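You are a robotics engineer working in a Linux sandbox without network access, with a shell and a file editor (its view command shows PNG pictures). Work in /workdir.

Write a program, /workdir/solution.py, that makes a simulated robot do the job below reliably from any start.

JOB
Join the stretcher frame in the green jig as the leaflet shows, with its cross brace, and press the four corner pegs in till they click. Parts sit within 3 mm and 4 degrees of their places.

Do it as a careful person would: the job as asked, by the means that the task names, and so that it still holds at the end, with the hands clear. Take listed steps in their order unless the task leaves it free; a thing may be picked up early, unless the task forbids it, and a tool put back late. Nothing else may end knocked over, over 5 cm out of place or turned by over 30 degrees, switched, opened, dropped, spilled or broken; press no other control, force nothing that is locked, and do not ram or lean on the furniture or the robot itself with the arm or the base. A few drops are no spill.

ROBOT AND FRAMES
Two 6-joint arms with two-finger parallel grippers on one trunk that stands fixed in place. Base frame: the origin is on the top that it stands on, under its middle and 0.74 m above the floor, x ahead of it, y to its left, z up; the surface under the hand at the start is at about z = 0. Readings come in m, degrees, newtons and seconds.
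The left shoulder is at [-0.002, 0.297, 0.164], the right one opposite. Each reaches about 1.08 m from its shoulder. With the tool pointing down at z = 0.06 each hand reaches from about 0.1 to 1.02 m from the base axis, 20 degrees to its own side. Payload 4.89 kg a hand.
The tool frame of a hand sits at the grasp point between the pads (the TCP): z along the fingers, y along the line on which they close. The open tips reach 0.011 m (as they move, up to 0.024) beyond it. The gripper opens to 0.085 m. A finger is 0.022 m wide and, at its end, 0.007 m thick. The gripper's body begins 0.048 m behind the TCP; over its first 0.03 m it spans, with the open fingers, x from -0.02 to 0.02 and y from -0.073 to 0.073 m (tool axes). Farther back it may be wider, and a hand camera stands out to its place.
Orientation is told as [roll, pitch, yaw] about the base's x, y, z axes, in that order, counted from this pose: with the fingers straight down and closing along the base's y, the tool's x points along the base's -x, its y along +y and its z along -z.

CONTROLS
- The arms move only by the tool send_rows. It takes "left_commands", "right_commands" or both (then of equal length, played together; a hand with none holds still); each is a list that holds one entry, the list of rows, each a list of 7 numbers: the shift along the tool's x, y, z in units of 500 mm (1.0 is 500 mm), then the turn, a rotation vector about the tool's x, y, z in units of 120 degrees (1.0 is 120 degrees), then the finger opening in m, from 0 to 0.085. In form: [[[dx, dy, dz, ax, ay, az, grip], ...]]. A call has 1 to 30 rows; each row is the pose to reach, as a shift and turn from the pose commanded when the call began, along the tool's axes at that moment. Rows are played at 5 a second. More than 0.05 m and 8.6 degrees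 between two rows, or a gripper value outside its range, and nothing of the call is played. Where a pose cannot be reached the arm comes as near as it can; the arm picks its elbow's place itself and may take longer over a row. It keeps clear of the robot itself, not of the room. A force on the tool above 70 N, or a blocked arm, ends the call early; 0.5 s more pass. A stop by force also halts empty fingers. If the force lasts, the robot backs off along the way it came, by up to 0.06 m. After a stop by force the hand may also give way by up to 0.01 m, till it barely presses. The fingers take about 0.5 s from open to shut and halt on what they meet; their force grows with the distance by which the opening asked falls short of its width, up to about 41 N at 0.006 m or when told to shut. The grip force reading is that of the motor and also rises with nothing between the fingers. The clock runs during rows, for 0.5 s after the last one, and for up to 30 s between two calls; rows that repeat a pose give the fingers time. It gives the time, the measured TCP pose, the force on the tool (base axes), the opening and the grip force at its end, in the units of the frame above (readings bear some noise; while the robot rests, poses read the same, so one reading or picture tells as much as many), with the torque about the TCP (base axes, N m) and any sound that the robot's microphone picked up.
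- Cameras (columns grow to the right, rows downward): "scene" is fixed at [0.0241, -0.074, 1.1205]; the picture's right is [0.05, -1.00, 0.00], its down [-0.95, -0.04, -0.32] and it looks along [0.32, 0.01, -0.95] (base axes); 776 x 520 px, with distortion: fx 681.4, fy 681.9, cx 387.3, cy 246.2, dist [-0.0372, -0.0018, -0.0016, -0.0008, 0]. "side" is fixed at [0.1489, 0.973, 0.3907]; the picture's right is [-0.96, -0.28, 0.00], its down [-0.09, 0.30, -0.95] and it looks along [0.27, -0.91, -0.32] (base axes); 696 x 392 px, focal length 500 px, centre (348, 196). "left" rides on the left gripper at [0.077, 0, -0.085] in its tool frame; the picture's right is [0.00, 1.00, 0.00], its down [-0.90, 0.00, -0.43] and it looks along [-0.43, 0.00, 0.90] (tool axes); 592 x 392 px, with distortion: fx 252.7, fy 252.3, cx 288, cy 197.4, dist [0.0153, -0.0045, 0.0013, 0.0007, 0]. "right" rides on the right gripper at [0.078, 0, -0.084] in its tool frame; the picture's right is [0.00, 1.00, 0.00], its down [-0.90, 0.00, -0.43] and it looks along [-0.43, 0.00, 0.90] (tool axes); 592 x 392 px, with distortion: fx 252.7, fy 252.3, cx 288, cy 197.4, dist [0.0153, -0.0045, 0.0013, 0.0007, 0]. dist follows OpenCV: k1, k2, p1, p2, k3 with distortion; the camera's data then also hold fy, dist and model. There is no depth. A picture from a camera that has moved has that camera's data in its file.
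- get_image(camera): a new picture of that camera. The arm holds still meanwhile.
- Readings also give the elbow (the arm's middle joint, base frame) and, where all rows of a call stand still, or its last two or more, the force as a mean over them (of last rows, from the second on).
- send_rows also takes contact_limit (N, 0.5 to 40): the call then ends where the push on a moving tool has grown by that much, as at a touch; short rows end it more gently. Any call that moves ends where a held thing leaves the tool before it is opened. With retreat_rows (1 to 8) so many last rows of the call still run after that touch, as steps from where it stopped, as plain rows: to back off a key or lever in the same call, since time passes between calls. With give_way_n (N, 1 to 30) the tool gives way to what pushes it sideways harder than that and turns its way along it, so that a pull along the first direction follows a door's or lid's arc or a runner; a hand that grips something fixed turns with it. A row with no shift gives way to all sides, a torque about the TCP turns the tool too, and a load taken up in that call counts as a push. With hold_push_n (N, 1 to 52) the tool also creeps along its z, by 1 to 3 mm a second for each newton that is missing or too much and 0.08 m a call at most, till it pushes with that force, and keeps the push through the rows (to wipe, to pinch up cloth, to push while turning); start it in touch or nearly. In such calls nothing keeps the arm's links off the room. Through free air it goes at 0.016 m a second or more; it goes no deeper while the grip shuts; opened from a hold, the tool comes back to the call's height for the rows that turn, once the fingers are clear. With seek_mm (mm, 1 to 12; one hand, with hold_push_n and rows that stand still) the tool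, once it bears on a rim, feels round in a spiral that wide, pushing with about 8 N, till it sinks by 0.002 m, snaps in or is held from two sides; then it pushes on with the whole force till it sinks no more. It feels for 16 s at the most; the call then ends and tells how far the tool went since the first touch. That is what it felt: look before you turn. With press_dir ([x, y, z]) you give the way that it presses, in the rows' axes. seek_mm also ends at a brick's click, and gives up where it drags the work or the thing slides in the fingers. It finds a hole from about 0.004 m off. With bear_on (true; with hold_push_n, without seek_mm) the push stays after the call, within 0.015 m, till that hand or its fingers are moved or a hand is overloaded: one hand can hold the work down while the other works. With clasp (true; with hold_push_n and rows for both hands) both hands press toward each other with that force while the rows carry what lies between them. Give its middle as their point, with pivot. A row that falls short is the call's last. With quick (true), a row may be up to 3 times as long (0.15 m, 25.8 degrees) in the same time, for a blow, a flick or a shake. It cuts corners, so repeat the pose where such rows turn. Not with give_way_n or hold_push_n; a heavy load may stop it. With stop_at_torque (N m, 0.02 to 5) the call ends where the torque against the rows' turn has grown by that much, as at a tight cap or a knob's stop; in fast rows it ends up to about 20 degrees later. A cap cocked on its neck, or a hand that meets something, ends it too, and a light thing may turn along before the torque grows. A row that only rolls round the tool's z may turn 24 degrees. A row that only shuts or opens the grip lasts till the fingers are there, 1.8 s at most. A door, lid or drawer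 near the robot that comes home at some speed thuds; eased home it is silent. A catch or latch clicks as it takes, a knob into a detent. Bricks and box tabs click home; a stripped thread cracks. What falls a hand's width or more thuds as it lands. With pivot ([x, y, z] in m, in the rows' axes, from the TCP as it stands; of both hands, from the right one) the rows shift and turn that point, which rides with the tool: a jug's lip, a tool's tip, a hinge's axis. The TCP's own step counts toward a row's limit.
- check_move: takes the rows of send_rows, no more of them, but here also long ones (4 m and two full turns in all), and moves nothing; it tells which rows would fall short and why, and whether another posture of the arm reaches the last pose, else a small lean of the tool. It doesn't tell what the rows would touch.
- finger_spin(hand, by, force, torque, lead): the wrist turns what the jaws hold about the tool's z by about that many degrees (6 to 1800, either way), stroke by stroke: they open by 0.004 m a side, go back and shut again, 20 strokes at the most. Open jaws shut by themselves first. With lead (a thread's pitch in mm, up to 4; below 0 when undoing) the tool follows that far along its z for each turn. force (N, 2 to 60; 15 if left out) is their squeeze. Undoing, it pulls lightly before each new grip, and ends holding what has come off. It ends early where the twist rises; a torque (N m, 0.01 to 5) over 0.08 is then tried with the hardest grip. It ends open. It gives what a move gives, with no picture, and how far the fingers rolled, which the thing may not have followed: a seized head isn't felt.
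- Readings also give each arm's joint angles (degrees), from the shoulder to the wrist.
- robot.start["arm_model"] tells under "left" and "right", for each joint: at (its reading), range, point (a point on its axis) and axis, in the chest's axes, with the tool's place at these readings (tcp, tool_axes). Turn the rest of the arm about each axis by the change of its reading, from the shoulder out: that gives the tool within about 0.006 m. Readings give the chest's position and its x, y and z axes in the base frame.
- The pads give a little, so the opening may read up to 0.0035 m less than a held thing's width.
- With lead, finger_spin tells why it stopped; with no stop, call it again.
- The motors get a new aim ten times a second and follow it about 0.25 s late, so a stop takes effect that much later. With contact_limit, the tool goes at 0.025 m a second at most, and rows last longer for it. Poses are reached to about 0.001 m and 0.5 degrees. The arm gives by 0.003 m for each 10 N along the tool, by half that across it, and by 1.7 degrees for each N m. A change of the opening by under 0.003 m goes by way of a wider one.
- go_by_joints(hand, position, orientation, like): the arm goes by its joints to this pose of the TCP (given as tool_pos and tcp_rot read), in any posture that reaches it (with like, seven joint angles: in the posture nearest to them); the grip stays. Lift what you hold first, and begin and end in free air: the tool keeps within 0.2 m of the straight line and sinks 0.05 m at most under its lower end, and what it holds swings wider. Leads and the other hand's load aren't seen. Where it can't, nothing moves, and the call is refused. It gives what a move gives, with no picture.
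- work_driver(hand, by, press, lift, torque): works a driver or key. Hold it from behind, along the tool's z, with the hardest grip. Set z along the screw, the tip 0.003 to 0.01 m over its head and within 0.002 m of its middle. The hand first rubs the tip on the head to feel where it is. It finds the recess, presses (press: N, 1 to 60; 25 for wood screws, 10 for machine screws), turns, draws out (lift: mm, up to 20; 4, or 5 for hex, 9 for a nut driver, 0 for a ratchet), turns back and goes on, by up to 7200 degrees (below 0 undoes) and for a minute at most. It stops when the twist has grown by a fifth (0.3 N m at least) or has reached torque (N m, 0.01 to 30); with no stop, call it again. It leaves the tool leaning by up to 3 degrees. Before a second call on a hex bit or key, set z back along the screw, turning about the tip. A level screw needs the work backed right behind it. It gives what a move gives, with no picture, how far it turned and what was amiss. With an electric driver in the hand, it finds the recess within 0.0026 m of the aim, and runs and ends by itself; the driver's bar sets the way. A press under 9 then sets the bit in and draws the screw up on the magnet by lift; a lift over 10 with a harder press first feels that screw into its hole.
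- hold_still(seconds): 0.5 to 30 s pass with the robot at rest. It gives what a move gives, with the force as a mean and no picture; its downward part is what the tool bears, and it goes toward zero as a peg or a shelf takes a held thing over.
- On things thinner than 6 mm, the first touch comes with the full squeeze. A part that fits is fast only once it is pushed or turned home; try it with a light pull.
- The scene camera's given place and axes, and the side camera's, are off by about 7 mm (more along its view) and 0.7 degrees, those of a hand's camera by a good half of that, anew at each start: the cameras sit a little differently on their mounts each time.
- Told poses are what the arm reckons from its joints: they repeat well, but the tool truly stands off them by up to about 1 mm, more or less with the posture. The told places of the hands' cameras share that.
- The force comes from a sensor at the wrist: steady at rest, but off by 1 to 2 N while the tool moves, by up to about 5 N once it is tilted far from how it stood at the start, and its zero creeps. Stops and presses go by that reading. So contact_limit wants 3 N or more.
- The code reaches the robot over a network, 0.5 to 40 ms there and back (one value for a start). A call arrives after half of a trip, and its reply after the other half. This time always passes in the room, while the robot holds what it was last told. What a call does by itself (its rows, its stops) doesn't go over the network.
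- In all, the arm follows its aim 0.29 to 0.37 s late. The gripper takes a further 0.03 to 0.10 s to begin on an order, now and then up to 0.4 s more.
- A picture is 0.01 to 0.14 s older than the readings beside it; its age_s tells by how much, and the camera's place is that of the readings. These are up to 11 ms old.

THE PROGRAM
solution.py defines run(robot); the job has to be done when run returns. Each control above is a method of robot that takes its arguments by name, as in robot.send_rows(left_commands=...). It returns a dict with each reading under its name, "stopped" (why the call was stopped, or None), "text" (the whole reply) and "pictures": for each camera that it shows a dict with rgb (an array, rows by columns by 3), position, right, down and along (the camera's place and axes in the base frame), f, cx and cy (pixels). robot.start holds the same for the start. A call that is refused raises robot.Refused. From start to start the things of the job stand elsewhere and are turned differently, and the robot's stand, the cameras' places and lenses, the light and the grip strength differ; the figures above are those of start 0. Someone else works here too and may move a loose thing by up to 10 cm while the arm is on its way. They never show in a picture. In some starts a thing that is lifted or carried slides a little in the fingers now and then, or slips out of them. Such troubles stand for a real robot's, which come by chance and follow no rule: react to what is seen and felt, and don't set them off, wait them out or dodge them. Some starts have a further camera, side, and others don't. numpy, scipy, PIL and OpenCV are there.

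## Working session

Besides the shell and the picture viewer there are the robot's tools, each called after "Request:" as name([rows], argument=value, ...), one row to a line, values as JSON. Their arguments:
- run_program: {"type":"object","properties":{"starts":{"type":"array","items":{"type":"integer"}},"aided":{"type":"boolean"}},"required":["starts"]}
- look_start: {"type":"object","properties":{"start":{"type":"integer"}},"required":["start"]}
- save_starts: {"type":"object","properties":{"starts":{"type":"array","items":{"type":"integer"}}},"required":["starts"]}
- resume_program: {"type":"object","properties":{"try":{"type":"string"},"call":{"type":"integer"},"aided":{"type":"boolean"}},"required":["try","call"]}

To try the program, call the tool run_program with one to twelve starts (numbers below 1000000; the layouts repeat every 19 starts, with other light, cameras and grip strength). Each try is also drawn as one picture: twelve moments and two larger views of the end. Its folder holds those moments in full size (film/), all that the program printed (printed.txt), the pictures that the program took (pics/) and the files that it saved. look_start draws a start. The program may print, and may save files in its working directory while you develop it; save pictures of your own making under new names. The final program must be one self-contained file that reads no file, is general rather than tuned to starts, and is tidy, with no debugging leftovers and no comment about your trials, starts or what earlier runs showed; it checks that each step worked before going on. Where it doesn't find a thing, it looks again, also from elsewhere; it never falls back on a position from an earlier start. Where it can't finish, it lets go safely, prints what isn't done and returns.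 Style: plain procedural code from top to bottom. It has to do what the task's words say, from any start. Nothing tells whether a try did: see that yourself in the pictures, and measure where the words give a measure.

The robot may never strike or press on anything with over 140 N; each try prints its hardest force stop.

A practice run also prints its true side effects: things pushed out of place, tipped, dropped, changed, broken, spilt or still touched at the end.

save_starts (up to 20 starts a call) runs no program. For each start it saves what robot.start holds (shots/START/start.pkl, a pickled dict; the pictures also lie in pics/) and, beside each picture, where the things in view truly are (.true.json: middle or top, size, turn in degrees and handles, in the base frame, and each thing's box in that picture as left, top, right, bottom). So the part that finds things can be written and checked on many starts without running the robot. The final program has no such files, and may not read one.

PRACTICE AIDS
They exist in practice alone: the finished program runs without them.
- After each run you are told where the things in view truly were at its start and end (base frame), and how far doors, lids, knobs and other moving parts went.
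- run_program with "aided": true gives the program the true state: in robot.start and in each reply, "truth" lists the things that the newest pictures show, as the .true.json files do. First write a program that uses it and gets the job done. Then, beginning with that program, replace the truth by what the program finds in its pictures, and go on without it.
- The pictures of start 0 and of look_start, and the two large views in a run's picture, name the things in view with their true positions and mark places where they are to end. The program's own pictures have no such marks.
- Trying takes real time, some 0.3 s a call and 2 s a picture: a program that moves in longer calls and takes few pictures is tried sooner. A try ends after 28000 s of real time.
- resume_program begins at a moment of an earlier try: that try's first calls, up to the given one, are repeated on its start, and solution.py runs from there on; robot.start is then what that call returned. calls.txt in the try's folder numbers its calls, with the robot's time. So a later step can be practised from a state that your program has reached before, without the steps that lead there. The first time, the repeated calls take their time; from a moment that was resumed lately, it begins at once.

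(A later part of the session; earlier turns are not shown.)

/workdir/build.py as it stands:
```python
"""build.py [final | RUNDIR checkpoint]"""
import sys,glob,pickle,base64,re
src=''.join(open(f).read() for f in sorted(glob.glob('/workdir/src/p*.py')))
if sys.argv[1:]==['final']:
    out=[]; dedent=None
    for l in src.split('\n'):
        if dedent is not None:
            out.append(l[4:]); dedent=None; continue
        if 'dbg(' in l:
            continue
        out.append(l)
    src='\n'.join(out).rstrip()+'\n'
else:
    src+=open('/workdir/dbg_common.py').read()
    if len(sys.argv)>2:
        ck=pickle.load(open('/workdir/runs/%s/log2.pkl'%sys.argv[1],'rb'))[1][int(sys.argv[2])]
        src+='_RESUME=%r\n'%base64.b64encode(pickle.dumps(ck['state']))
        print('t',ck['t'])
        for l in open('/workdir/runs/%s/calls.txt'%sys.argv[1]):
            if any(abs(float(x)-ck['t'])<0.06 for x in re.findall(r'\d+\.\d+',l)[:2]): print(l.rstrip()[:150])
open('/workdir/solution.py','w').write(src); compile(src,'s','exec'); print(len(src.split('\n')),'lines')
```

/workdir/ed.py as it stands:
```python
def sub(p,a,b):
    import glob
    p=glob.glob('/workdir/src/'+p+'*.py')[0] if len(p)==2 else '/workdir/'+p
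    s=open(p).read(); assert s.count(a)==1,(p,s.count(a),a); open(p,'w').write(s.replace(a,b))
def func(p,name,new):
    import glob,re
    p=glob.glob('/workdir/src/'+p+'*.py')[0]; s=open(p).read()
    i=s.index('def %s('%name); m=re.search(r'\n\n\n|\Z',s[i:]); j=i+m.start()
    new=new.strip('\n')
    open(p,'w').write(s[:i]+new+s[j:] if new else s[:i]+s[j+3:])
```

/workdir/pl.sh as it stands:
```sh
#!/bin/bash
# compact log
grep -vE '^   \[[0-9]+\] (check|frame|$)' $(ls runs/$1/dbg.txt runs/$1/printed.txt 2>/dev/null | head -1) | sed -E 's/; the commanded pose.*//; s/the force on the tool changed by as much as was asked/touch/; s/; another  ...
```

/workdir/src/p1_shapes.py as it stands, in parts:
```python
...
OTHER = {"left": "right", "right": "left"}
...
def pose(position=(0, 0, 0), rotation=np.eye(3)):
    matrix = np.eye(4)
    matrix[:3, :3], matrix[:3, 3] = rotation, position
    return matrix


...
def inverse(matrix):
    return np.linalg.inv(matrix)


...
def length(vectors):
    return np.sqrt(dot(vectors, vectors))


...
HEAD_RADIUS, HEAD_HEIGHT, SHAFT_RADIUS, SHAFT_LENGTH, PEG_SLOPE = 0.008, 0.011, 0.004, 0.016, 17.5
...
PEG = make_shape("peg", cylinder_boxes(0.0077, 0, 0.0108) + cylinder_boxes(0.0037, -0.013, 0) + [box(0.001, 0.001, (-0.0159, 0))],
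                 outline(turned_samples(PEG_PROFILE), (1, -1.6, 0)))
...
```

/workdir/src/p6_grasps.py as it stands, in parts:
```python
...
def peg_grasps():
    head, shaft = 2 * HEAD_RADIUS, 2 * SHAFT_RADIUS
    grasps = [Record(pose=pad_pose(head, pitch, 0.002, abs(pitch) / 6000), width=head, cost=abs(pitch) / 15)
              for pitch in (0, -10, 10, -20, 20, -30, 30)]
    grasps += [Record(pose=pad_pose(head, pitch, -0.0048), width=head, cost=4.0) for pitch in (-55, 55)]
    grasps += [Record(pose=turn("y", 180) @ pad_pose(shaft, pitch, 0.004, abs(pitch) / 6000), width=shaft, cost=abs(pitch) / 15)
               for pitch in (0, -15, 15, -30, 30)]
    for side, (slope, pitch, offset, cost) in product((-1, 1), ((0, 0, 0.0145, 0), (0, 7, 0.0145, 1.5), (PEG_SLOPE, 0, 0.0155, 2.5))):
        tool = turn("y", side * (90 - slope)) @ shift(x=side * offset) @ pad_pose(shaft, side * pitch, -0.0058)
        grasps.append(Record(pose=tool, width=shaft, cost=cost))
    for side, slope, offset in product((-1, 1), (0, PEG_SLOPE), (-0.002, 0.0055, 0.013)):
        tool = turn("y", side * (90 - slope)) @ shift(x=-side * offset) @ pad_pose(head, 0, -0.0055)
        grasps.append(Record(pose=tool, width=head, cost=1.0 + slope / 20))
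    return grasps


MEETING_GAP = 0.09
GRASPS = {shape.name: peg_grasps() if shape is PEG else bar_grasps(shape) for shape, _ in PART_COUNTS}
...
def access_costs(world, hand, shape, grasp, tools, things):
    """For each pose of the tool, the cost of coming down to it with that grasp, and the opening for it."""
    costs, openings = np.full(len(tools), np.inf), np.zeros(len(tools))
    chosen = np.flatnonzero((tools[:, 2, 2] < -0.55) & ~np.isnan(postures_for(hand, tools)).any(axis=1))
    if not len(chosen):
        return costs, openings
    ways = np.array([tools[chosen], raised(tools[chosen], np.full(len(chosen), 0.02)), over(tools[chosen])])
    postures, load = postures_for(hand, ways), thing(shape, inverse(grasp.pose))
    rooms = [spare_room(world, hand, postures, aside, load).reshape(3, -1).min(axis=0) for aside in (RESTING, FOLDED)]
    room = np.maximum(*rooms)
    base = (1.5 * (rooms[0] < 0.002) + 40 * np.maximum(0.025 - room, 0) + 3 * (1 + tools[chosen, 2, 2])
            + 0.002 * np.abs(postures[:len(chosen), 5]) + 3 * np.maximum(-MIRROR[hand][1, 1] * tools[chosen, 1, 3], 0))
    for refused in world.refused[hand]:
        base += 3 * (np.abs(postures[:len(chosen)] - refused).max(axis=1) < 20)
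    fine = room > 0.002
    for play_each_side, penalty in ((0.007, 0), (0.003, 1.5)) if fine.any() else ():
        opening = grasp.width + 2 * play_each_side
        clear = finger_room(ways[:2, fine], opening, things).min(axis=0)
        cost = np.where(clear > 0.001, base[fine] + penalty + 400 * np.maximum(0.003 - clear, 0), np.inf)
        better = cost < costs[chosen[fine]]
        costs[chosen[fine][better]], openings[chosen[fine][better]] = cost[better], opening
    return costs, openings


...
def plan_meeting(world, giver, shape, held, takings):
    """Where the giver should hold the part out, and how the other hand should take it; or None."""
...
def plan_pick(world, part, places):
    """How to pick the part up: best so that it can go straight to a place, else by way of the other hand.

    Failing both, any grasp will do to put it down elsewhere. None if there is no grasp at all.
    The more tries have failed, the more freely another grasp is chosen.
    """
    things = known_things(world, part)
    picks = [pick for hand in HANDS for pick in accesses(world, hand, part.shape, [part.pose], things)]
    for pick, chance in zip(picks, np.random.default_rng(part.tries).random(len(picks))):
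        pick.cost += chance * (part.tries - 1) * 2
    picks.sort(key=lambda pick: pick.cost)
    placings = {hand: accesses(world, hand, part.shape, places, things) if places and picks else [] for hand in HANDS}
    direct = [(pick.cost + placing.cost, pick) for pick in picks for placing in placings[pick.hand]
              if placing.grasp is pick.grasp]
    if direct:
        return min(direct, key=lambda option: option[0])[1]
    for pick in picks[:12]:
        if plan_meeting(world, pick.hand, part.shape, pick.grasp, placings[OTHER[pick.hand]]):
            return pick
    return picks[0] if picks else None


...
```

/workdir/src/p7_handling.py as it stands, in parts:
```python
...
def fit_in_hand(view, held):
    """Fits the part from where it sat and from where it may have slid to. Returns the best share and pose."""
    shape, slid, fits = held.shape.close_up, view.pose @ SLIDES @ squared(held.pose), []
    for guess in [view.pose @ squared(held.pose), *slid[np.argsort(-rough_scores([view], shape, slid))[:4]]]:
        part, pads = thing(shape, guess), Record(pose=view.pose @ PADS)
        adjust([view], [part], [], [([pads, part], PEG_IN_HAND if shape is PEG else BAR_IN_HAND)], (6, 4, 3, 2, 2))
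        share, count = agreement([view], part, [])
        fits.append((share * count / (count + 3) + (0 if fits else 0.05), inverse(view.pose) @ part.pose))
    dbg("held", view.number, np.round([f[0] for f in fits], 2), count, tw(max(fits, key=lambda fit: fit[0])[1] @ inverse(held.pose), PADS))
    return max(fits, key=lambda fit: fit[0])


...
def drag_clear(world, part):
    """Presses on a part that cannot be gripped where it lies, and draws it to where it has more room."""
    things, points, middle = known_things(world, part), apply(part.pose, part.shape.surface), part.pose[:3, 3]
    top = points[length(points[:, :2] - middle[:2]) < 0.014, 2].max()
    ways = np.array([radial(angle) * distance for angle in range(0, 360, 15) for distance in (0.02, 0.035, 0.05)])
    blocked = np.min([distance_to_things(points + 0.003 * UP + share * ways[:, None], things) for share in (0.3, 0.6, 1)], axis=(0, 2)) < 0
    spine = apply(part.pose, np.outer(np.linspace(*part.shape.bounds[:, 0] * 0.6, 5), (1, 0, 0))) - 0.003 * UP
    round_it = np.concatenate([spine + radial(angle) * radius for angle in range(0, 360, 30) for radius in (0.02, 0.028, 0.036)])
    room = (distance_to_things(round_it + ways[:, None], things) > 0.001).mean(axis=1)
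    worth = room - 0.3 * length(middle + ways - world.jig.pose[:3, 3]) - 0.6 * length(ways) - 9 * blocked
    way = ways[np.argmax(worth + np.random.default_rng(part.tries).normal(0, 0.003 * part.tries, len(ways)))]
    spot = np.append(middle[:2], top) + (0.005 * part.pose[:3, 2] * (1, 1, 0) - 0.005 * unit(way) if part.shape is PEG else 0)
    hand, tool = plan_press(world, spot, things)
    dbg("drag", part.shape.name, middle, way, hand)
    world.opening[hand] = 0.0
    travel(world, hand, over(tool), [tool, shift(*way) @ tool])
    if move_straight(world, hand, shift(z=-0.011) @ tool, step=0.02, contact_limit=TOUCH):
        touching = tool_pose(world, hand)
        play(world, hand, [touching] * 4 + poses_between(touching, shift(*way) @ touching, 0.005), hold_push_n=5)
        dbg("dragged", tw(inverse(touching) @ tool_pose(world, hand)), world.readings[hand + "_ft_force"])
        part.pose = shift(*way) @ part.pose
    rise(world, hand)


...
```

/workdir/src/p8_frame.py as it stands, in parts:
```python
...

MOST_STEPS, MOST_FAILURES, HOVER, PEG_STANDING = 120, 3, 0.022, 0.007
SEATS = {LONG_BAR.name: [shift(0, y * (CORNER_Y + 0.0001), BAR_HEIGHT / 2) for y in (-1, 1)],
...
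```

```bash
cd /workdir && ./pl.sh 020_start5 260 | grep -v '^== ck' | sed -E 's/\.0\b//g' | awk '!/DISAGREES/ || !(n++%3)' | head -90
```

```text
 [743] pick peg [ 0.4913 -0.2291 0.0214] [ 0.95 -0. 0.3 ] fit 0.96 right cost 5 0.03
 [764] hover 0.88 38 mm [-0.3 -0.3 0. ] deg [-0. -0. -0.]
 [775] held 3 [0.76 0.54 0.5 0.72 0.56] 15 mm [-0.1 -0. -0.3] deg [-0.3 -0.5 0. ]
 [775] place right [0.111 0.0855 0.018 ] cost 1.5 0.03 [[ 47. 27. 103. 75. 88. 2.]]
 [781] held 4 [0.73 0.77 0.7 0.6 0.63] 28 mm [-2.8 0.2 8.9] deg [ -0. -24.1 -0.1]
 [784] held 5 [0.79 0.42 0.71 0.6 0.54] 10 mm [ 0.1 -0. -0.2] deg [ 0. -0.5 0. ]
 [788] held 6 [0.67 0.78 0.43 0.69 0.56] 26 mm [-0.5 0.2 2.9] deg [ -0. -12. -0.]
 [791] held 7 [0.8 0.42 0.81 0.7 0.52] 10 mm [ 5.3 0.2 -9.2] deg [ 0. 14.9 0. ]
 [794] held 8 [0.8 0.49 0.4 0.35 0.73] 14 mm [ 0.1 0.1 -0.1] deg [-0. -0.3 -0. ]
 [796] correction mm [-0.2 1. 0.5] deg [0.1 0.5 0.2]
 [806] lowered [0.8 0.1 5.7] [-0.7, -1.5, 3.9] [0.43, -0.3, -0.13] stopped in row 8 ( None
 [819] lowered [0.4 0.5 8.1] [0.5, -0.4, 1.5] [0.06, 0.07, 0] stopped in row 9 ( snap
 [844] drag peg [ 0.1398 -0.3106 0.0077] [0.0247 0.0247 0. ] left
 [867] dragged mm [28.6 19.1 -1.3] deg [-0.6 -0.1 -0. ] [1, -0.4, 4.2]
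 [881] not confirmed peg [ 0.1646 -0.2858 0.0077] None 13
 [881] found peg [ 0.1527 -0.303 0.0077] [ 1. -0. 0.] 0.97
 [881] searched for peg [ 0.1646 -0.2858 0.0077] found
 [891] ROBOT DISAGREES right 26 0 [[98, 2, 22, 24, 90, -0], [82, -6, 56, 43, 99, 40], [72, -11, 92, 63, 107, 79]] [ -8. -12. 104. 92. 90. -0.] row 8: the arm would meet the robot's body; short by 0.027 m and 8 degrees
 [898] pick peg [ 0.1527 -0.3028 0.0077] [-1. -0. -0.] fit 0.99 left cost 5.2 0.022
 [907] ROBOT DISAGREES left 27 1 [[-8, -12, 104, 92, 90, -0], [21, 3, 97, 103, 91, 7], [50, 19, 91, 114, 92, 14]] [98. 1. 23. 24. 90. -0.] row 27: the arm would meet the robot's body; short by 0.049 m and 0 degrees; no cle
Setback: there is no clear way for the left arm.
 [933] pick peg [ 0.1525 -0.3027 0.0077] [1. 0. 0.] fit 0.97 left cost 6 0.022
 [945] ROBOT DISAGREES left 27 1 [[-8, -12, 104, 92, 90, -0], [22, 3, 97, 103, 91, -57], [52, 20, 90, 115, 92, -116]] [98. 2. 22. 24. 90. 0.] row 27: the arm would meet the robot's body; short by 0.049 m and 0 degrees; no 
Setback: there is no clear way for the left arm.
 [973] pick peg [ 0.1527 -0.3028 0.0077] [-1. -0. 0.] fit 0.98 left cost 8.5 0.022
 [983] ROBOT DISAGREES left 27 1 [[-8, -12, 104, 92, 90, 0], [21, 3, 97, 102, 91, 8], [50, 19, 91, 114, 92, 15]] [98. 2. 21. 24. 90. 0.] row 27: the arm would meet the robot's body; short by 0.047 m and 0 degrees; no clear
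Setback: there is no clear way for the left arm.
 [1010] drag peg [ 0.1528 -0.3029 0.0077] [0.0052 0.0193 0. ] left
 [1032] dragged mm [17. 6.7 -1.8] deg [-0.2 -0.5 0. ] [0.3, -0.8, 5.9]
 [1046] not confirmed peg [ 0.1579 -0.2836 0.0077] None 23
 [1046] found peg [ 0.1548 -0.2988 0.0074] [0.95 0. 0.3 ] 0.95
 [1046] searched for peg [ 0.1579 -0.2836 0.0077] found
 [1062] pick peg [ 0.1544 -0.2988 0.0074] [-0.92 -0.25 0.3 ] fit 1.00 left cost 9.5 0.022
 [1062] ROBOT DISAGREES right 26 0 [[67, -11, 122, 80, 114, 110], [73, -10, 85, 59, 106, 72], [85, -4, 50, 39, 97, 32]] [ -8. -12. 104. 92. 90. 0.] row 19: the arm would meet the robot's body; short by 0.013 m and 4 degree
 [1072] ROBOT DISAGREES left 27 1 [[-8, -12, 104, 92, 90, 0], [18, 9, 90, 93, 82, 2], [45, 29, 75, 93, 77, 3]] [98. 2. 22. 24. 90. 0.] row 27: the arm would meet the robot's body; short by 0.014 m and 0 degrees; no clear p
Setback: there is no clear way for the left arm.
 [1097] pick peg [ 0.1545 -0.2992 0.0074] [-0.92 -0.25 0.3 ] fit 0.99 left cost 13 0.022
 [1106] ROBOT DISAGREES left 27 1 [[-8, -12, 104, 92, 90, 0], [18, 9, 90, 93, 82, 2], [45, 29, 76, 93, 77, 4]] [98. 2. 22. 24. 90. 0.] row 27: the arm would meet the robot's body; short by 0.015 m and 0 degrees; no clear p
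Setback: there is no clear way for the left arm.
 [1133] pick peg [ 0.1546 -0.299 0.0074] [-0.92 -0.25 0.3 ] fit 0.97 left cost 15.8 0.022
 [1142] ROBOT DISAGREES left 27 1 [[-8, -12, 104, 92, 90, 0], [18, 9, 89, 93, 82, 2], [45, 29, 75, 93, 77, 3]] [98. 2. 23. 25. 90. -0.] row 27: the arm would meet the robot's body; short by 0.012 m and 0 degrees; no clear 
Setback: there is no clear way for the left arm.
 [1168] drag peg [ 0.1547 -0.2991 0.0074] [0.0052 0.0193 0. ] left
 [1190] dragged mm [17.7 6. -0.9] deg [-0.2 -0.3 -0. ] [0.7, -0.3, 5.6]
 [1204] pick peg [ 0.1606 -0.2908 0.0074] [-0.95 -0. 0.3 ] fit 0.80 left cost 10.4 0.03
 [1211] hover 0.84 44 mm [ 0.1 -0.2 0.6] deg [ 0.1 -0. 0. ]
 [1223] held 36 [0.73 0.68 0.8 0.81 0.7 ] 31 mm [ 0.2 0.6 -0.3] deg [-0.2 6. 0.3]
 [1225] held 37 [0.77 0.76 0.76 0.72 0.69] 31 mm [ 0.7 0.5 -0.4] deg [-0.2 0.2 0.3]
 [1228] place left [-0.111 0.0855 0.018 ] cost 1.7 0.03 [[ 33. 34. 136. 221. 67. -17.]]
 [1232] held 38 [0.8 0.75 0.76 0.71 0.78] 31 mm [ 0.2 0.1 -0.2] deg [-0. 0.3 0. ]
 [1234] held 39 [0.81 0.76 0.64 0.72 0.76] 31 mm [ 0.1 0. -0.3] deg [-0. 0.3 0. ]
Setback: the peg has slid in the fingers.
 [1237] held 40 [0.83 0.78 0.76 0.66 0.87] 31 mm [-0.3 0. -0. ] deg [-0. 3. 0.]
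 [1240] held 41 [0.87 0.82 0.78 0.66 0.88] 31 mm [-0.3 0. 0. ] deg [-0. 3. 0.]
 [1242] put down at [0.2593 0.1976 0.0216] [-1. -0. 0.]
 [1265] pick peg [0.2623 0.2002 0.0217] [-1. -0. -0.] fit 0.97 left cost 5.5 0.03
 [1274] hover 0.88 47 mm [-0. 0.3 0.2] deg [ 0.1 0. -0. ]
 [1286] held 45 [0.86 0.81 0.88 0.86 0.89] 28 mm [ 2.7 -0.5 -3.2] deg [-0. -2.9 0.4]
 [1288] held 46 [0.87 0.82 0.86 0.87 0.89] 28 mm [ 2.7 -0.6 -3.2] deg [-0. -2.8 0.4]
 [1291] place left [-0.111 0.0855 0.018 ] cost 1.5 0.03 [[ 34. 32. 135. 216. 69. -17.]]
 [1295] held 47 [0.95 0.57 0.59 0.61 0.9 ] 29 mm [-0.3 0. 0.3] deg [ 0. -0.2 -0. ]
 [1297] held 48 [0.94 0.57 0.56 0.87 0.89] 29 mm [-0.2 -0. 0.2] deg [-0. -0.2 -0. ]
 [1297] correction mm [-1.1 0.7 1.2] deg [ 0.5 -0. 0.2]
 [1306] lowered [-0.3 0.3 14.2] [-2.6, 3.2, -2.9] [-0.62, -0.42, 0.12] stopped in row 5 ( None
 [1308] held 49 [0.93 0.88 0.81 0.82 0.88] 29 mm [ 0.1 -0.1 -0.4] deg [ 0. 0.4 -0. ]
 [1310] held 50 [0.93 0.86 0.88 0.55 0.82] 32 mm [ 0. -0. -0.1] deg [ 0. 0.2 -0. ]
 [1310] correction mm [-1.6 0.1 2.8] deg [-0.2 -0.2 -0. ]
 [1314] held 51 [0.94 0.87 0.54 0.89 0.83] 32 mm [ 0. 0. -0.] deg [ 0. 0.1 -0. ]
 [1314] correction mm [ 0.5 0.5 -1.9] deg [-0.4 -0.3 -0. ]
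 [1324] lowered [0. 0. 5.6] [-1.9, 3.3, -3.4] [-0.58, -0.29, 0.09] stopped in row 7 ( None
 [1336] lowered [0.3 0.4 8.3] [0.2, -0.2, 0.1] [0.05, 0.05, 0.01] stopped in row 9 ( snap
The frame is joined, and its four pegs are pressed home.
real 841 {'check_move': (108, 63), 'send_rows': (221, 665), 'get_image': (54, 57), 'hold_still': (7, 13)} 23:56:21
cpu 43.761075702 pics 54
```

```bash
cd /workdir && python - <<'E'
from ed import *
sub('p6','''    for refused in world.refused[hand]:
        base += 3 * (np.abs(postures[:len(chosen)] - refused).max(axis=1) < 20)
    fine = room > 0.002
''','''    fine = room > 0.002
    for refused in world.refused[hand]:
        fine &= np.abs(postures[:len(chosen)] - refused).max(axis=1) > 10
''')
sub('p6','''    if direct:
        return min(direct, key=lambda option: option[0])[1]
    for pick in picks[:12]:
        if plan_meeting(world, pick.hand, part.shape, pick.grasp, placings[OTHER[pick.hand]]):
            return pick
    return picks[0] if picks else None''','''    cost, best = min(direct, key=lambda option: option[0], default=(np.inf, picks[0] if picks else None))
    for pick in picks[:12]:
        if pick.cost + MEETING_COST < cost and plan_meeting(world, pick.hand, part.shape, pick.grasp, placings[OTHER[pick.hand]]):
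            return pick
    return best''')
sub('p6','MEETING_GAP = 0.09','MEETING_GAP, MEETING_COST = 0.09, 7.0')
sub('p6','(PEG_SLOPE, 0, 0.0155, 2.5)','(PEG_SLOPE, 0, 0.0155, 4)')
sub('p8','120, 3, 0.022, 0.007','150, 3, 0.022, 0.0085')
sub('p7','''        fits.append((share * count / (count + 3) + (0 if fits else 0.05), inverse(view.pose) @ part.pose))''','''        head_start = 0 if fits else 0.12 if shape is PEG else 0.05
        fits.append((share * count / (count + 3) + head_start, inverse(view.pose) @ part.pose))''')
sub('p7','room - 0.3 * length(middle + ways - world.jig.pose[:3, 3]) - 0.6 * length(ways)','room - 0.7 * length(middle + ways - world.jig.pose[:3, 3]) - 0.5 * length(ways)')
E
(python t_plan.py 0 4 5 6 > tmp/pa.txt 2>&1 &  python t_plan.py 7 10 12 13 > tmp/pb.txt 2>&1 & python t_plan.py 14 3 2 9 > tmp/pc.txt 2>&1; wait); cat tmp/pa.txt tmp/pb.txt tmp/pc.txt | cut -c1-140; python build.py
```

```text
start 0 board y 0.048
   cross brace [0.428, 0.478, 0.011] 90 left cost 0.6 tilt 0 open 7 MEET 3.2 [0.25 0.02 0.19] 6.2s
start 4 board y 0.098
   peg [0.134, -0.281, 0.014] 0 left cost 2.9 tilt 0 open 7 direct 0.0 6.0s
   peg [0.187, -0.311, 0.014] 0 left cost 2.9 tilt 0 open 7 direct 0.1 4.3s
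start 5 board y 0.048
   DRAG short bar [0.359, -0.154, 0.023] 0
   DRAG peg [0.139, -0.309, 0.008] 90
start 6 board y 0.098
   long bar [0.309, 0.3, 0.023] 0 right cost 2.9 tilt 0 open 3 direct 0.6 3.6s
start 7 board y 0.098
start 10 board y 0.098
start 12 board y -0.052
   DRAG short bar [0.518, -0.472, 0.016] 41
   peg [0.144, -0.128, 0.014] 180 right cost 0.2 tilt 0 open 7 MEET 4.0 [0.38 0.02 0.31] 10.6s
start 13 board y 0.098
   peg [0.093, -0.194, 0.008] 90 left cost 2.6 tilt 0 open 7 MEET 3.5 [0.3  0.07 0.16] 5.1s
   peg [0.122, -0.275, 0.014] 0 left cost 2.9 tilt 0 open 7 direct 0.1 1.8s
start 14 board y 0.098
   short bar [0.121, -0.088, 0.009] 0 left cost 3.3 tilt 15 open 7 direct 2.4 3.5s
start 3 board y 0.098
   long bar [0.35, 0.524, 0.009] 0 left cost 5.0 tilt 0 open 3 direct 2.0 3.0s
   short bar [0.194, -0.319, 0.009] 0 left cost 3.3 tilt 0 open 7 direct 0.1 3.5s
   peg [0.342, -0.347, 0.008] 90 right cost 0.9 tilt 0 open 7 MEET 3.2 [0.3  0.07 0.15] 4.5s
start 2 board y 0.048
   peg [0.344, -0.364, 0.014] 180 right cost 1.4 tilt 15 open 7 MEET 3.5 [0.31 0.23 0.22] 5.7s
start 9 board y 0.098
   DRAG cross brace [0.301, 0.514, 0.009] 0
   peg [0.291, -0.336, 0.014] 180 left cost 1.0 tilt 0 open 7 MEET 3.6 [0.31 0.28 0.21] 5.8s
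2008 lines
```

```bash
cd /workdir && wc -l solution.py && tail -2 solution.py
```

```text
2007 solution.py
        _pk.dump((_LOG,_CK),open('log2.pkl','wb')); print('cpu',_tm.process_time()-_T0,'pics',len(_LOG))
_RESUME=None; _DIS=[]; _MAXDIS=30; _MAXSTALL=30
```

Request:
run_program(starts=[4,6,7,10,14,19,22,24,30,31,32,34])

```text
start 4: the program ran to its end; ended at 894 s after 566 calls; force stops 0; side effects: none; picture: runs/021_start4/film.png
truly, at the start (base frame, m): stretcher jig middle [0.309, 0.098, 0.028], turned -90.0 degrees; long stretcher bar middle [0.309, 0.3, 0.023], turned 0.0 degrees; short stretcher bar middle [0.309, -0.104, 0.023], turned 0.0 degrees; long stretcher bar middle [0.309, 0.368, 0.023], turned 0.0 degrees; short stretcher bar middle [0.352, -0.163, 0.023], turned -177.0 degrees; cross brace middle [0.378, 0.495, 0.023], turned 18.0 degrees; corner peg middle [0.492, -0.203, 0.014], turned 20.0 degrees; corner peg middle [0.187, -0.311, 0.014], turned -62.0 degrees; corner peg middle [0.444, -0.336, 0.014], turned -178.0 degrees; corner peg middle [0.134, -0.281, 0.014], turned 16.0 degrees; stretcher leaflet middle [0.577, 0.098, 0.133], turned -90.0 degrees; stretcher work board middle [0.309, 0.098, 0.016], turned -90.0 degrees
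truly, at the end (base frame, m): stretcher jig middle [0.309, 0.098, 0.028], turned -90.0 degrees; long stretcher bar middle [0.223, 0.098, 0.043], turned 90.0 degrees; short stretcher bar middle [0.309, -0.013, 0.043], turned 0.0 degrees; long stretcher bar middle [0.394, 0.098, 0.043], turned 90.0 degrees; short stretcher bar middle [0.309, 0.209, 0.043], turned 180.0 degrees; cross brace middle [0.309, 0.098, 0.043], turned 0.0 degrees; corner peg middle [0.223, -0.013, 0.05], turned 39.0 degrees; corner peg middle [0.394, -0.013, 0.05], turned -17.0 degrees; corner peg middle [0.223, 0.209, 0.049], turned -104.0 degrees; corner peg middle [0.394, 0.209, 0.05], turned 78.0 degrees; stretcher leaflet middle [0.577, 0.098, 0.133], turned -90.0 degrees; stretcher work board middle [0.309, 0.098, 0.016], turned -90.0 degrees
The frame is joined, and its four pegs are pressed home.

start 6: the program crashed; ended at 3649 s after 1904 calls; force stops 0; side effects: none; picture: runs/021_start6/film.png
truly, at the start (base frame, m): stretcher jig middle [0.33, 0.11, 0.028], turned 93.0 degrees; long stretcher bar middle [0.309, 0.3, 0.023], turned 0.0 degrees; short stretcher bar middle [0.219, -0.116, 0.023], turned -2.0 degrees; long stretcher bar middle [0.309, 0.368, 0.023], turned 0.0 degrees; short stretcher bar middle [0.476, -0.318, 0.009], turned -124.0 degrees; cross brace middle [0.332, 0.508, 0.021], turned 60.0 degrees; corner peg middle [0.136, -0.012, 0.014], turned 163.0 degrees; corner peg middle [0.318, -0.208, 0.028], turned -114.0 degrees; corner peg middle [0.141, -0.067, 0.014], turned 158.0 degrees; corner peg middle [0.184, -0.262, 0.028], turned -24.0 degrees; stretcher leaflet middle [0.577, 0.098, 0.133], turned -90.0 degrees;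 stretcher work board middle [0.309, 0.098, 0.016], turned -90.0 degrees
truly, at the end (base frame, m): stretcher jig middle [0.275, 0.083, 0.028], turned 93.0 degrees; long stretcher bar middle [0.209, 0.098, 0.051], turned 90.0 degrees; short stretcher bar middle [0.219, -0.116, 0.023], turned -2.0 degrees; long stretcher bar middle [0.309, -0.004, 0.059], turned 135.0 degrees; short stretcher bar middle [0.476, -0.318, 0.009], turned -124.0 degrees; cross brace middle [0.332, 0.508, 0.021], turned 60.0 degrees; corner peg middle [0.136, -0.012, 0.014], turned 163.0 degrees; corner peg middle [0.318, -0.208, 0.028], turned -114.0 degrees; corner peg middle [0.141, -0.067, 0.014], turned 158.0 degrees; corner peg middle [0.184, -0.262, 0.028], turned -24.0 degrees; stretcher leaflet middle [0.577, 0.098, 0.133], turned -90.0 degrees; stretcher work board middle [0.309, 0.098, 0.016], turned -90.0 degrees
Setback: the jig is not where it was.
PLAY left 2 short by [0.0013 1.1247] joints [-149.6, -33.5, 0.0, 151.8, 109.9, 103.5, 121.5] other [ 58.  10. 116. 126.  90. -32.] 
   None
PLAY left 2 short by [0.0011 1.118 ] joints [-147.9, -31.4, 0.0, 146.9, 107.1, 102.4, 123.7] other [ 58.  10. 116. 126.  90. -32.] 
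   None
Setback: the jig is not where it was.
Setback: a long bar cannot be found.
Setback: a long bar cannot be found.
Setback: a long bar cannot be found.
Setback: a long bar cannot be found.
Setback: a long bar cannot be found.
Setback: a long bar cannot be found.
Setback: a long bar cannot be found.
Setback: a long bar cannot be found.
Setback: a long bar cannot be found.
Setback: a long bar cannot be found.
Setback: a long bar cannot be found.
Setback: a long bar cannot be found.
Traceback (most recent call last):
  File "solution.py", line 2003, in run
    try: _run(_Timed(robot))
         ~~~~^^^^^^^^^^^^^^^
  File "solution.py", line 1893, in run
    checkpoint(world)  # dbg(
    ~~~~~~~~~~^^^^^^^
  File "solution.py", line 1962, in checkpoint
    if len(_CK)>_MAXSTALL and len(_CK[-_MAXSTALL]['state']['joined'])>=len(world.joined): raise RuntimeError('stalled')
                                                                                          ^^^^^^^^^^^^^^^^^^^^^^^^^^^^^
RuntimeError: stalled

start 7: the program ran to its end; ended at 838 s after 517 calls; force stops 0; side effects: none; picture: runs/021_start7/film.png
truly, at the start (base frame, m): stretcher jig middle [0.263, 0.104, 0.028], turned -96.0 degrees; long stretcher bar middle [0.309, 0.3, 0.023], turned 0.0 degrees; short stretcher bar middle [0.309, -0.104, 0.023], turned 0.0 degrees; long stretcher bar middle [0.309, 0.368, 0.023], turned 0.0 degrees; short stretcher bar middle [0.309, -0.172, 0.023], turned 0.0 degrees; cross brace middle [0.307, 0.521, 0.018], turned 155.0 degrees; corner peg middle [0.434, -0.106, 0.028], turned 129.0 degrees; corner peg middle [0.493, -0.257, 0.014], turned 39.0 degrees; corner peg middle [0.25, -0.326, 0.014], turned 104.0 degrees; corner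 peg middle [0.155, -0.224, 0.028], turned 136.0 degrees; stretcher leaflet middle [0.581, -0.004, 0.133], turned -89.0 degrees; stretcher work board middle [0.309, 0.098, 0.016], turned -90.0 degrees
truly, at the end (base frame, m): stretcher jig middle [0.263, 0.104, 0.028], turned -96.0 degrees; long stretcher bar middle [0.348, 0.095, 0.043], turned 84.0 degrees; short stretcher bar middle [0.251, -0.006, 0.043], turned -6.0 degrees; long stretcher bar middle [0.178, 0.113, 0.043], turned 84.0 degrees; short stretcher bar middle [0.275, 0.215, 0.043], turned -6.0 degrees; cross brace middle [0.263, 0.104, 0.043], turned -6.0 degrees; corner peg middle [0.336, -0.015, 0.05], turned 151.0 degrees; corner peg middle [0.166, 0.003, 0.05], turned 7.0 degrees; corner peg middle [0.19, 0.224, 0.049], turned 158.0 degrees; corner peg middle [0.36, 0.205, 0.05], turned -169.0 degrees; stretcher leaflet middle [0.581, -0.004, 0.133], turned -89.0 degrees; stretcher work board middle [0.309, 0.098, 0.016], turned -90.0 degrees
The frame is joined, and its four pegs are pressed home.

start 10: the program ran to its end; ended at 918 s after 569 calls; force stops 0; side effects: none; picture: runs/021_start10/film.png
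truly, at the start (base frame, m): stretcher jig middle [0.309, 0.098, 0.028], turned -90.0 degrees; long stretcher bar middle [0.309, 0.3, 0.023], turned 0.0 degrees; short stretcher bar middle [0.292, -0.136, 0.023], turned 177.0 degrees; long stretcher bar middle [0.325, 0.371, 0.023], turned -169.0 degrees; short stretcher bar middle [0.273, -0.199, 0.023], turned 6.0 degrees; cross brace middle [0.247, 0.463, 0.023], turned -177.0 degrees; corner peg middle [0.429, -0.156, 0.028], turned -173.0 degrees; corner peg middle [0.142, -0.056, 0.014], turned -179.0 degrees; corner peg middle [0.469, -0.216, 0.014], turned 151.0 degrees; corner peg middle [0.24, -0.341, 0.014], turned -76.0 degrees; stretcher leaflet middle [0.58, 0.102, 0.133], turned -91.0 degrees; stretcher work board middle [0.309, 0.098, 0.016], turned -90.0 degrees
truly, at the end (base frame, m): stretcher jig middle [0.309, 0.098, 0.028], turned -90.0 degrees; long stretcher bar middle [0.223, 0.099, 0.043], turned -90.0 degrees; short stretcher bar middle [0.308, 0.209, 0.043], turned 180.0 degrees; long stretcher bar middle [0.395, 0.098, 0.043], turned -90.0 degrees; short stretcher bar middle [0.309, -0.013, 0.043], turned 0.0 degrees; cross brace middle [0.309, 0.098, 0.043], turned 0.0 degrees; corner peg middle [0.223, -0.012, 0.05], turned -142.0 degrees; corner peg middle [0.394, 0.209, 0.05], turned -29.0 degrees; corner peg middle [0.395, -0.013, 0.05], turned 175.0 degrees; corner peg middle [0.223, 0.21, 0.049], turned -35.0 degrees; stretcher leaflet middle [0.58, 0.102, 0.133], turned -91.0 degrees; stretcher work board middle [0.309, 0.098, 0.016], turned -90.0 degrees
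The frame is joined, and its four pegs are pressed home.

start 14: the program crashed; ended at 980 s after 538 calls; force stops 0; side effects: none; picture: runs/021_start14/film.png
truly, at the start (base frame, m): stretcher jig middle [0.309, 0.098, 0.028], turned -90.0 degrees; long stretcher bar middle [0.309, 0.3, 0.023], turned 0.0 degrees; short stretcher bar middle [0.259, -0.14, 0.023], turned -165.0 degrees; long stretcher bar middle [0.317, 0.376, 0.023], turned 167.0 degrees; short stretcher bar middle [0.121, -0.088, 0.009], turned -88.0 degrees; cross brace middle [0.25, 0.49, 0.023], turned 17.0 degrees; corner peg middle [0.334, -0.347, 0.014], turned -98.0 degrees; corner peg middle [0.294, -0.223, 0.028], turned 151.0 degrees; corner peg middle [0.439, -0.276, 0.028], turned 125.0 degrees; corner peg middle [0.358, -0.211, 0.028], turned -36.0 degrees; stretcher leaflet middle [0.585, 0.094, 0.133], turned -91.0 degrees; stretcher work board middle [0.309, 0.098, 0.016], turned -90.0 degrees
truly, at the end (base frame, m): stretcher jig middle [0.309, 0.098, 0.028], turned -90.0 degrees; long stretcher bar middle [0.224, 0.098, 0.043], turned 90.0 degrees; short stretcher bar middle [0.31, 0.209, 0.043], turned 180.0 degrees; long stretcher bar middle [0.395, 0.098, 0.043], turned -90.0 degrees; short stretcher bar middle [0.096, -0.031, 0.009], turned -74.0 degrees; cross brace middle [0.31, 0.098, 0.043], turned 180.0 degrees; corner peg middle [0.334, -0.347, 0.014], turned -98.0 degrees; corner peg middle [0.294, -0.223, 0.028], turned 151.0 degrees; corner peg middle [0.439, -0.276, 0.028], turned 125.0 degrees; corner peg middle [0.358, -0.211, 0.028], turned -36.0 degrees; stretcher work board middle [0.309, 0.098, 0.016], turned -90.0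 degrees
PLAY left 5 short by [0.0005 0.2828] joints [70.0, 16.6, 0.0, 105.0, 107.1, 94.6, -17.8] other [ -8. -12. 104.  92.  90.  -0.] 
   stopped in row 7 (left hand): the held thing left the tool; the commanded pose is now the measured one
Setback: the left hand was stopped: stopped in row 7 (left hand): the held thing left the tool; the commanded pose is now the measured one.
The short bar has left the fingers.
Setback: no hand can press there.
Setback: no hand can press there.
Setback: no hand can press there.
Setback: no hand can press there.
Setback: no hand can press there.
Setback: no hand can press there.
Setback: no hand can press there.
Setback: no hand can press there.
Setback: no hand can press there.
Setback: no hand can press there.
Setback: no hand can press there.
Setback: no hand can press there.
Setback: no hand can press there.
Setback: no hand can press there.
Setback: no hand can press there.
Setback: no hand can press there.
Setback: no hand can press there.
Setback: no hand can press there.
Setback: no hand can press there.
Setback: no hand can press there.
Setback: no hand can press there.
Setback: no hand can press there.
Setback: no hand can press there.
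Traceback (most recent call last):
  File "solution.py", line 2003, in run
    try: _run(_Timed(robot))
         ~~~~^^^^^^^^^^^^^^^
  File "solution.py", line 1893, in run
    checkpoint(world)  # dbg(
    ~~~~~~~~~~^^^^^^^
  File "solution.py", line 1962, in checkpoint
    if len(_CK)>_MAXSTALL and len(_CK[-_MAXSTALL]['state']['joined'])>=len(world.joined): raise RuntimeError('stalled')
                                                                                          ^^^^^^^^^^^^^^^^^^^^^^^^^^^^^
RuntimeError: stalled

start 19: the program ran to its end; ended at 1064 s after 653 calls; force stops 0; side effects: none; picture: runs/021_start19/film.png
truly, at the start (base frame, m): stretcher jig middle [0.359, 0.048, 0.028], turned -90.0 degrees; long stretcher bar middle [0.359, 0.25, 0.023], turned 0.0 degrees; short stretcher bar middle [0.337, -0.227, 0.023], turned -158.0 degrees; long stretcher bar middle [0.292, 0.309, 0.023], turned 178.0 degrees; short stretcher bar middle [0.451, -0.409, 0.009], turned 165.0 degrees; cross brace middle [0.428, 0.478, 0.011], turned -6.0 degrees; corner peg middle [0.536, -0.336, 0.014], turned -52.0 degrees; corner peg middle [0.174, -0.255, 0.014], turned -154.0 degrees; corner peg middle [0.171, -0.176, 0.014], turned -147.0 degrees; corner peg middle [0.306, -0.393, 0.014], turned -133.0 degrees; stretcher leaflet middle [0.632, 0.051, 0.133], turned -91.0 degrees; stretcher work board middle [0.359, 0.048, 0.016], turned -90.0 degrees
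truly, at the end (base frame, m): stretcher jig middle [0.359, 0.048, 0.028], turned -90.0 degrees; long stretcher bar middle [0.273, 0.048, 0.043], turned -90.0 degrees; short stretcher bar middle [0.359, -0.063, 0.043], turned -180.0 degrees; long stretcher bar middle [0.444, 0.048, 0.043], turned 90.0 degrees; short stretcher bar middle [0.358, 0.159, 0.043], turned 180.0 degrees; cross brace middle [0.359, 0.048, 0.043], turned -180.0 degrees; corner peg middle [0.444, -0.063, 0.05], turned -12.0 degrees; corner peg middle [0.273, 0.159, 0.05], turned -119.0 degrees; corner peg middle [0.444, 0.159, 0.05], turned -85.0 degrees; corner peg middle [0.273, -0.063, 0.049], turned -114.0 degrees; stretcher leaflet middle [0.632, 0.051, 0.133], turned -91.0 degrees
Setback: the short bar has slipped.
The short bar has left the fingers.
PLAY right 6 short by [0.0075 0.3162] joints [-18.1, -7.4, 0.0, 135.7, 128.3, 90.3, -3.1] other [  23.   22.   75.   69.   79. -160.] 
   stopped in row 8 (right hand): the held thing left the tool; the commanded pose is now the measured one
Setback: the right hand was stopped: stopped in row 8 (right hand): the held thing left the tool; the commanded pose is now the measured one.
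The short bar has left the fingers.
Setback: the short bar has slipped.
The short bar has left the fingers.
The frame is joined, and its four pegs are pressed home.

start 22: the program ran to its end; ended at 989 s after 603 calls; force stops 0; side effects: none; picture: runs/021_start22/film.png
truly, at the start (base frame, m): stretcher jig middle [0.359, 0.098, 0.028], turned -90.0 degrees; long stretcher bar middle [0.35, 0.524, 0.009], turned 176.0 degrees; short stretcher bar middle [0.392, -0.157, 0.023], turned 8.0 degrees; long stretcher bar middle [0.359, 0.368, 0.023], turned 0.0 degrees; short stretcher bar middle [0.194, -0.319, 0.009], turned -15.0 degrees; cross brace middle [0.283, 0.455, 0.023], turned -169.0 degrees; corner peg middle [0.545, -0.241, 0.014], turned 42.0 degrees; corner peg middle [0.459, -0.079, 0.028], turned -155.0 degrees; corner peg middle [0.342, -0.347, 0.008], turned -60.0 degrees; corner peg middle [0.436, -0.24, 0.028], turned -108.0 degrees; stretcher leaflet middle [0.634, 0.133, 0.133], turned -90.0 degrees; stretcher work board middle [0.359, 0.098, 0.016], turned -90.0 degrees
truly, at the end (base frame, m): stretcher jig middle [0.359, 0.098, 0.028], turned -90.0 degrees; long stretcher bar middle [0.444, 0.099, 0.043], turned 90.0 degrees; short stretcher bar middle [0.359, -0.013, 0.043], turned 0.0 degrees; long stretcher bar middle [0.273, 0.099, 0.043], turned 90.0 degrees; short stretcher bar middle [0.359, 0.209, 0.043], turned 0.0 degrees; cross brace middle [0.358, 0.099, 0.043], turned -180.0 degrees; corner peg middle [0.273, 0.21, 0.05], turned 91.0 degrees; corner peg middle [0.273, -0.012, 0.05], turned -140.0 degrees; corner peg middle [0.445, 0.209, 0.049], turned -90.0 degrees; corner peg middle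 [0.444, -0.012, 0.05], turned -151.0 degrees; stretcher leaflet middle [0.634, 0.133, 0.133], turned -90.0 degrees; stretcher work board middle [0.359, 0.098, 0.016], turned -90.0 degrees
The frame is joined, and its four pegs are pressed home.

start 24: the program ran to its end; ended at 1025 s after 624 calls; force stops 0; side effects: none; picture: runs/021_start24/film.png
truly, at the start (base frame, m): stretcher jig middle [0.293, 0.002, 0.028], turned 179.0 degrees; long stretcher bar middle [0.359, 0.25, 0.023], turned 0.0 degrees; short stretcher bar middle [0.359, -0.154, 0.023], turned 0.0 degrees; long stretcher bar middle [0.256, 0.322, 0.023], turned -176.0 degrees; short stretcher bar middle [0.491, -0.382, 0.009], turned -176.0 degrees; cross brace middle [0.401, 0.457, 0.021], turned -52.0 degrees; corner peg middle [0.229, -0.403, 0.014], turned 82.0 degrees; corner peg middle [0.198, -0.148, 0.014], turned 76.0 degrees; corner peg middle [0.139, -0.309, 0.008], turned 27.0 degrees; corner peg middle [0.512, -0.31, 0.028], turned -42.0 degrees; stretcher leaflet middle [0.631, 0.029, 0.133], turned -90.0 degrees; stretcher work board middle [0.359, 0.048, 0.016], turned -90.0 degrees
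truly, at the end (base frame, m): stretcher jig middle [0.293, 0.002, 0.028], turned 179.0 degrees; long stretcher bar middle [0.295, 0.087, 0.043], turned -1.0 degrees; short stretcher bar middle [0.404, -0.001, 0.043], turned 89.0 degrees; long stretcher bar middle [0.292, -0.084, 0.043], turned -1.0 degrees; short stretcher bar middle [0.182, 0.004, 0.043], turned 89.0 degrees; cross brace middle [0.293, 0.002, 0.043], turned 89.0 degrees; corner peg middle [0.181, -0.082, 0.049], turned 157.0 degrees; corner peg middle [0.184, 0.089, 0.05], turned 104.0 degrees; corner peg middle [0.406, 0.085, 0.05], turned -129.0 degrees; corner peg middle [0.403, -0.086, 0.05], turned -17.0 degrees; stretcher leaflet middle [0.631, 0.029, 0.133], turned -90.0 degrees
Setback: the fingers did not get the short bar.
PLAY left 15 short by [0.0136 0.1414] joints [67.7, 36.2, 0.0, 95.4, 141.1, 82.5, -36.9] other [98.  1. 23. 25. 90.  0.] 
   None
The frame is joined, and its four pegs are pressed home.

start 30: the program ran to its end; ended at 966 s after 595 calls; force stops 0; side effects: none; picture: runs/021_start30/film.png
truly, at the start (base frame, m): stretcher jig middle [0.359, 0.098, 0.028], turned -90.0 degrees; long stretcher bar middle [0.359, 0.3, 0.023], turned 0.0 degrees; short stretcher bar middle [0.359, -0.104, 0.023], turned 0.0 degrees; long stretcher bar middle [0.359, 0.368, 0.023], turned 0.0 degrees; short stretcher bar middle [0.214, -0.321, 0.02], turned -106.0 degrees; cross brace middle [0.348, 0.491, 0.023], turned 55.0 degrees; corner peg middle [0.473, -0.32, 0.014], turned 118.0 degrees; corner peg middle [0.337, -0.326, 0.014], turned -124.0 degrees; corner peg middle [0.183, -0.138, 0.014], turned 173.0 degrees; corner peg middle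 [0.428, -0.202, 0.028], turned 155.0 degrees; stretcher leaflet middle [0.628, 0.104, 0.133], turned -90.0 degrees; stretcher work board middle [0.359, 0.098, 0.016], turned -90.0 degrees
truly, at the end (base frame, m): stretcher jig middle [0.359, 0.098, 0.028], turned -90.0 degrees; long stretcher bar middle [0.444, 0.098, 0.043], turned -90.0 degrees; short stretcher bar middle [0.359, -0.013, 0.043], turned 0.0 degrees; long stretcher bar middle [0.273, 0.098, 0.043], turned 90.0 degrees; short stretcher bar middle [0.359, 0.209, 0.043], turned 0.0 degrees; cross brace middle [0.359, 0.098, 0.043], turned 0.0 degrees; corner peg middle [0.444, 0.209, 0.049], turned 173.0 degrees; corner peg middle [0.274, 0.209, 0.05], turned -52.0 degrees; corner peg middle [0.273, -0.013, 0.05], turned -97.0 degrees; corner peg middle [0.444, -0.013, 0.05], turned 170.0 degrees; stretcher leaflet middle [0.628, 0.104, 0.133], turned -90.0 degrees; stretcher work board middle [0.359, 0.098, 0.016], turned -90.0 degrees
PLAY left 14 short by [0.0014 0.2817] joints [20.9, 6.7, 0.0, 120.5, 126.9, 90.5, -69.0] other [ -8. -12. 104.  92.  90.  -0.] 
   stopped in row 16 (left hand): the held thing left the tool; the commanded pose is now the measured one
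Setback: the left arm was stopped: stopped in row 16 (left hand): the held thing left the tool; the commanded pose is now the measured one.
The long bar has left the fingers.
The frame is joined, and its four pegs are pressed home.

start 31: the program ran to its end; ended at 941 s after 568 calls; force stops 0; side effects: none; picture: runs/021_start31/film.png
truly, at the start (base frame, m): stretcher jig middle [0.355, -0.068, 0.028], turned -90.0 degrees; long stretcher bar middle [0.359, 0.15, 0.023], turned 0.0 degrees; short stretcher bar middle [0.285, -0.286, 0.023], turned 4.0 degrees; long stretcher bar middle [0.359, 0.218, 0.023], turned 0.0 degrees; short stretcher bar middle [0.518, -0.472, 0.016], turned 69.0 degrees; cross brace middle [0.323, 0.311, 0.023], turned -162.0 degrees; corner peg middle [0.276, -0.355, 0.028], turned 120.0 degrees; corner peg middle [0.406, -0.371, 0.028], turned -83.0 degrees; corner peg middle [0.144, -0.128, 0.014], turned 172.0 degrees; corner peg middle [0.327, -0.475, 0.014], turned -130.0 degrees; stretcher leaflet middle [0.627, -0.052, 0.133], turned -90.0 degrees; stretcher work board middle [0.359, -0.052, 0.016], turned -90.0 degrees
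truly, at the end (base frame, m): stretcher jig middle [0.355, -0.068, 0.028], turned -90.0 degrees; long stretcher bar middle [0.269, -0.068, 0.043], turned -90.0 degrees; short stretcher bar middle [0.355, 0.043, 0.043], turned 0.0 degrees; long stretcher bar middle [0.44, -0.067, 0.043], turned -90.0 degrees; short stretcher bar middle [0.355, -0.179, 0.043], turned -179.0 degrees; cross brace middle [0.354, -0.067, 0.043], turned -180.0 degrees; corner peg middle [0.269, 0.043, 0.05], turned 147.0 degrees; corner peg middle [0.441, -0.178, 0.05], turned -51.0 degrees; corner peg middle [0.44, 0.044, 0.05], turned -62.0 degrees; corner peg middle [0.27, -0.179, 0.049], turned -85.0 degrees; stretcher leaflet middle [0.627, -0.052, 0.133], turned -90.0 degrees; stretcher work board middle [0.359, -0.052, 0.016], turned -90.0 degrees
PLAY left 5 short by [0.0006 0.1   ] joints [-5.3, -28.8, 0.0, 147.2, 118.3, 89.7, 12.0] other [ -6. -28. 106.  63.  88.   9.] 
   stopped in row 7 (left hand): the held thing left the tool; the commanded pose is now the measured one
Setback: the left hand was stopped: stopped in row 7 (left hand): the held thing left the tool; the commanded pose is now the measured one.
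The cross brace has left the fingers.
The frame is joined, and its four pegs are pressed home.

start 32: the program ran to its end; ended at 1094 s after 621 calls; force stops 0; side effects: none; picture: runs/021_start32/film.png
truly, at the start (base frame, m): stretcher jig middle [0.309, 0.098, 0.028], turned -90.0 degrees; long stretcher bar middle [0.309, 0.3, 0.023], turned 0.0 degrees; short stretcher bar middle [0.478, -0.3, 0.02], turned 123.0 degrees; long stretcher bar middle [0.309, 0.368, 0.023], turned 0.0 degrees; short stretcher bar middle [0.309, -0.172, 0.023], turned 0.0 degrees; cross brace middle [0.297, 0.517, 0.018], turned 19.0 degrees; corner peg middle [0.278, -0.356, 0.014], turned 9.0 degrees; corner peg middle [0.093, -0.194, 0.008], turned -84.0 degrees; corner peg middle [0.122, -0.275, 0.014], turned -128.0 degrees; corner peg middle [0.141, -0.145, 0.014], turned -87.0 degrees; stretcher leaflet middle [0.577, 0.098, 0.133], turned -90.0 degrees; stretcher work board middle [0.309, 0.098, 0.016], turned -90.0 degrees
truly, at the end (base frame, m): stretcher jig middle [0.309, 0.098, 0.028], turned -90.0 degrees; long stretcher bar middle [0.223, 0.098, 0.043], turned 90.0 degrees; short stretcher bar middle [0.309, 0.209, 0.043], turned 180.0 degrees; long stretcher bar middle [0.394, 0.098, 0.043], turned 90.0 degrees; short stretcher bar middle [0.309, -0.013, 0.043], turned 180.0 degrees; cross brace middle [0.309, 0.098, 0.043], turned 180.0 degrees; corner peg middle [0.223, 0.209, 0.049], turned 60.0 degrees; corner peg middle [0.223, -0.013, 0.05], turned -54.0 degrees; corner peg middle [0.394, 0.209, 0.049], turned -70.0 degrees; corner peg middle [0.394, -0.013, 0.05], turned -113.0 degrees; stretcher leaflet middle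 [0.578, 0.101, 0.133], turned -90.0 degrees; stretcher work board middle [0.309, 0.098, 0.016], turned -90.0 degrees
PLAY right 5 short by [0.0004 0.    ] joints [63.1, 39.9, 0.0, 71.0, 110.8, 89.6, 63.4] other [  7.  14.  91.  67.  96. 136.] 
   stopped in row 7 (right hand): the held thing left the tool; the commanded pose is now the measured one
Setback: the right hand was stopped: stopped in row 7 (right hand): the held thing left the tool; the commanded pose is now the measured one.
The long bar has left the fingers.
Setback: the fingers did not get the peg.
The frame is joined, and its four pegs are pressed home.

start 34: the program ran to its end; ended at 1297 s after 736 calls; force stops 0; side effects: none; picture: runs/021_start34/film.png
truly, at the start (base frame, m): stretcher jig middle [0.324, 0.11, 0.028], turned 88.0 degrees; long stretcher bar middle [0.309, 0.3, 0.023], turned 0.0 degrees; short stretcher bar middle [0.309, -0.104, 0.023], turned 0.0 degrees; long stretcher bar middle [0.386, 0.353, 0.023], turned -3.0 degrees; short stretcher bar middle [0.303, -0.205, 0.023], turned -8.0 degrees; cross brace middle [0.249, 0.551, 0.009], turned -168.0 degrees; corner peg middle [0.136, -0.196, 0.014], turned 89.0 degrees; corner peg middle [0.232, -0.35, 0.014], turned -71.0 degrees; corner peg middle [0.351, -0.311, 0.014], turned -149.0 degrees; corner peg middle [0.166, -0.023, 0.028], turned 71.0 degrees
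truly, at the end (base frame, m): stretcher jig middle [0.324, 0.11, 0.028], turned 88.0 degrees; long stretcher bar middle [0.41, 0.107, 0.043], turned 88.0 degrees; short stretcher bar middle [0.321, -0.001, 0.043], turned -1.0 degrees; long stretcher bar middle [0.239, 0.112, 0.043], turned 89.0 degrees; short stretcher bar middle [0.327, 0.221, 0.043], turned -1.0 degrees; cross brace middle [0.324, 0.11, 0.043], turned -2.0 degrees; corner peg middle [0.236, 0.001, 0.05], turned 98.0 degrees; corner peg middle [0.241, 0.223, 0.049], turned -28.0 degrees; corner peg middle [0.413, 0.218, 0.05], turned 147.0 degrees; corner peg middle [0.406, -0.004, 0.05], turned 49.0 degrees; stretcher leaflet middle [0.577, 0.098, 0.133], turned -90.0 degrees; stretcher work board middle [0.309, 0.098, 0.016], turned -90.0 degrees
Setback: the long bar has slipped.
The long bar has left the fingers.
Setback: the fingers did not get the long bar.
Setback: the peg has slipped.
The peg has left the fingers.
The frame is joined, and its four pegs are pressed home.
```

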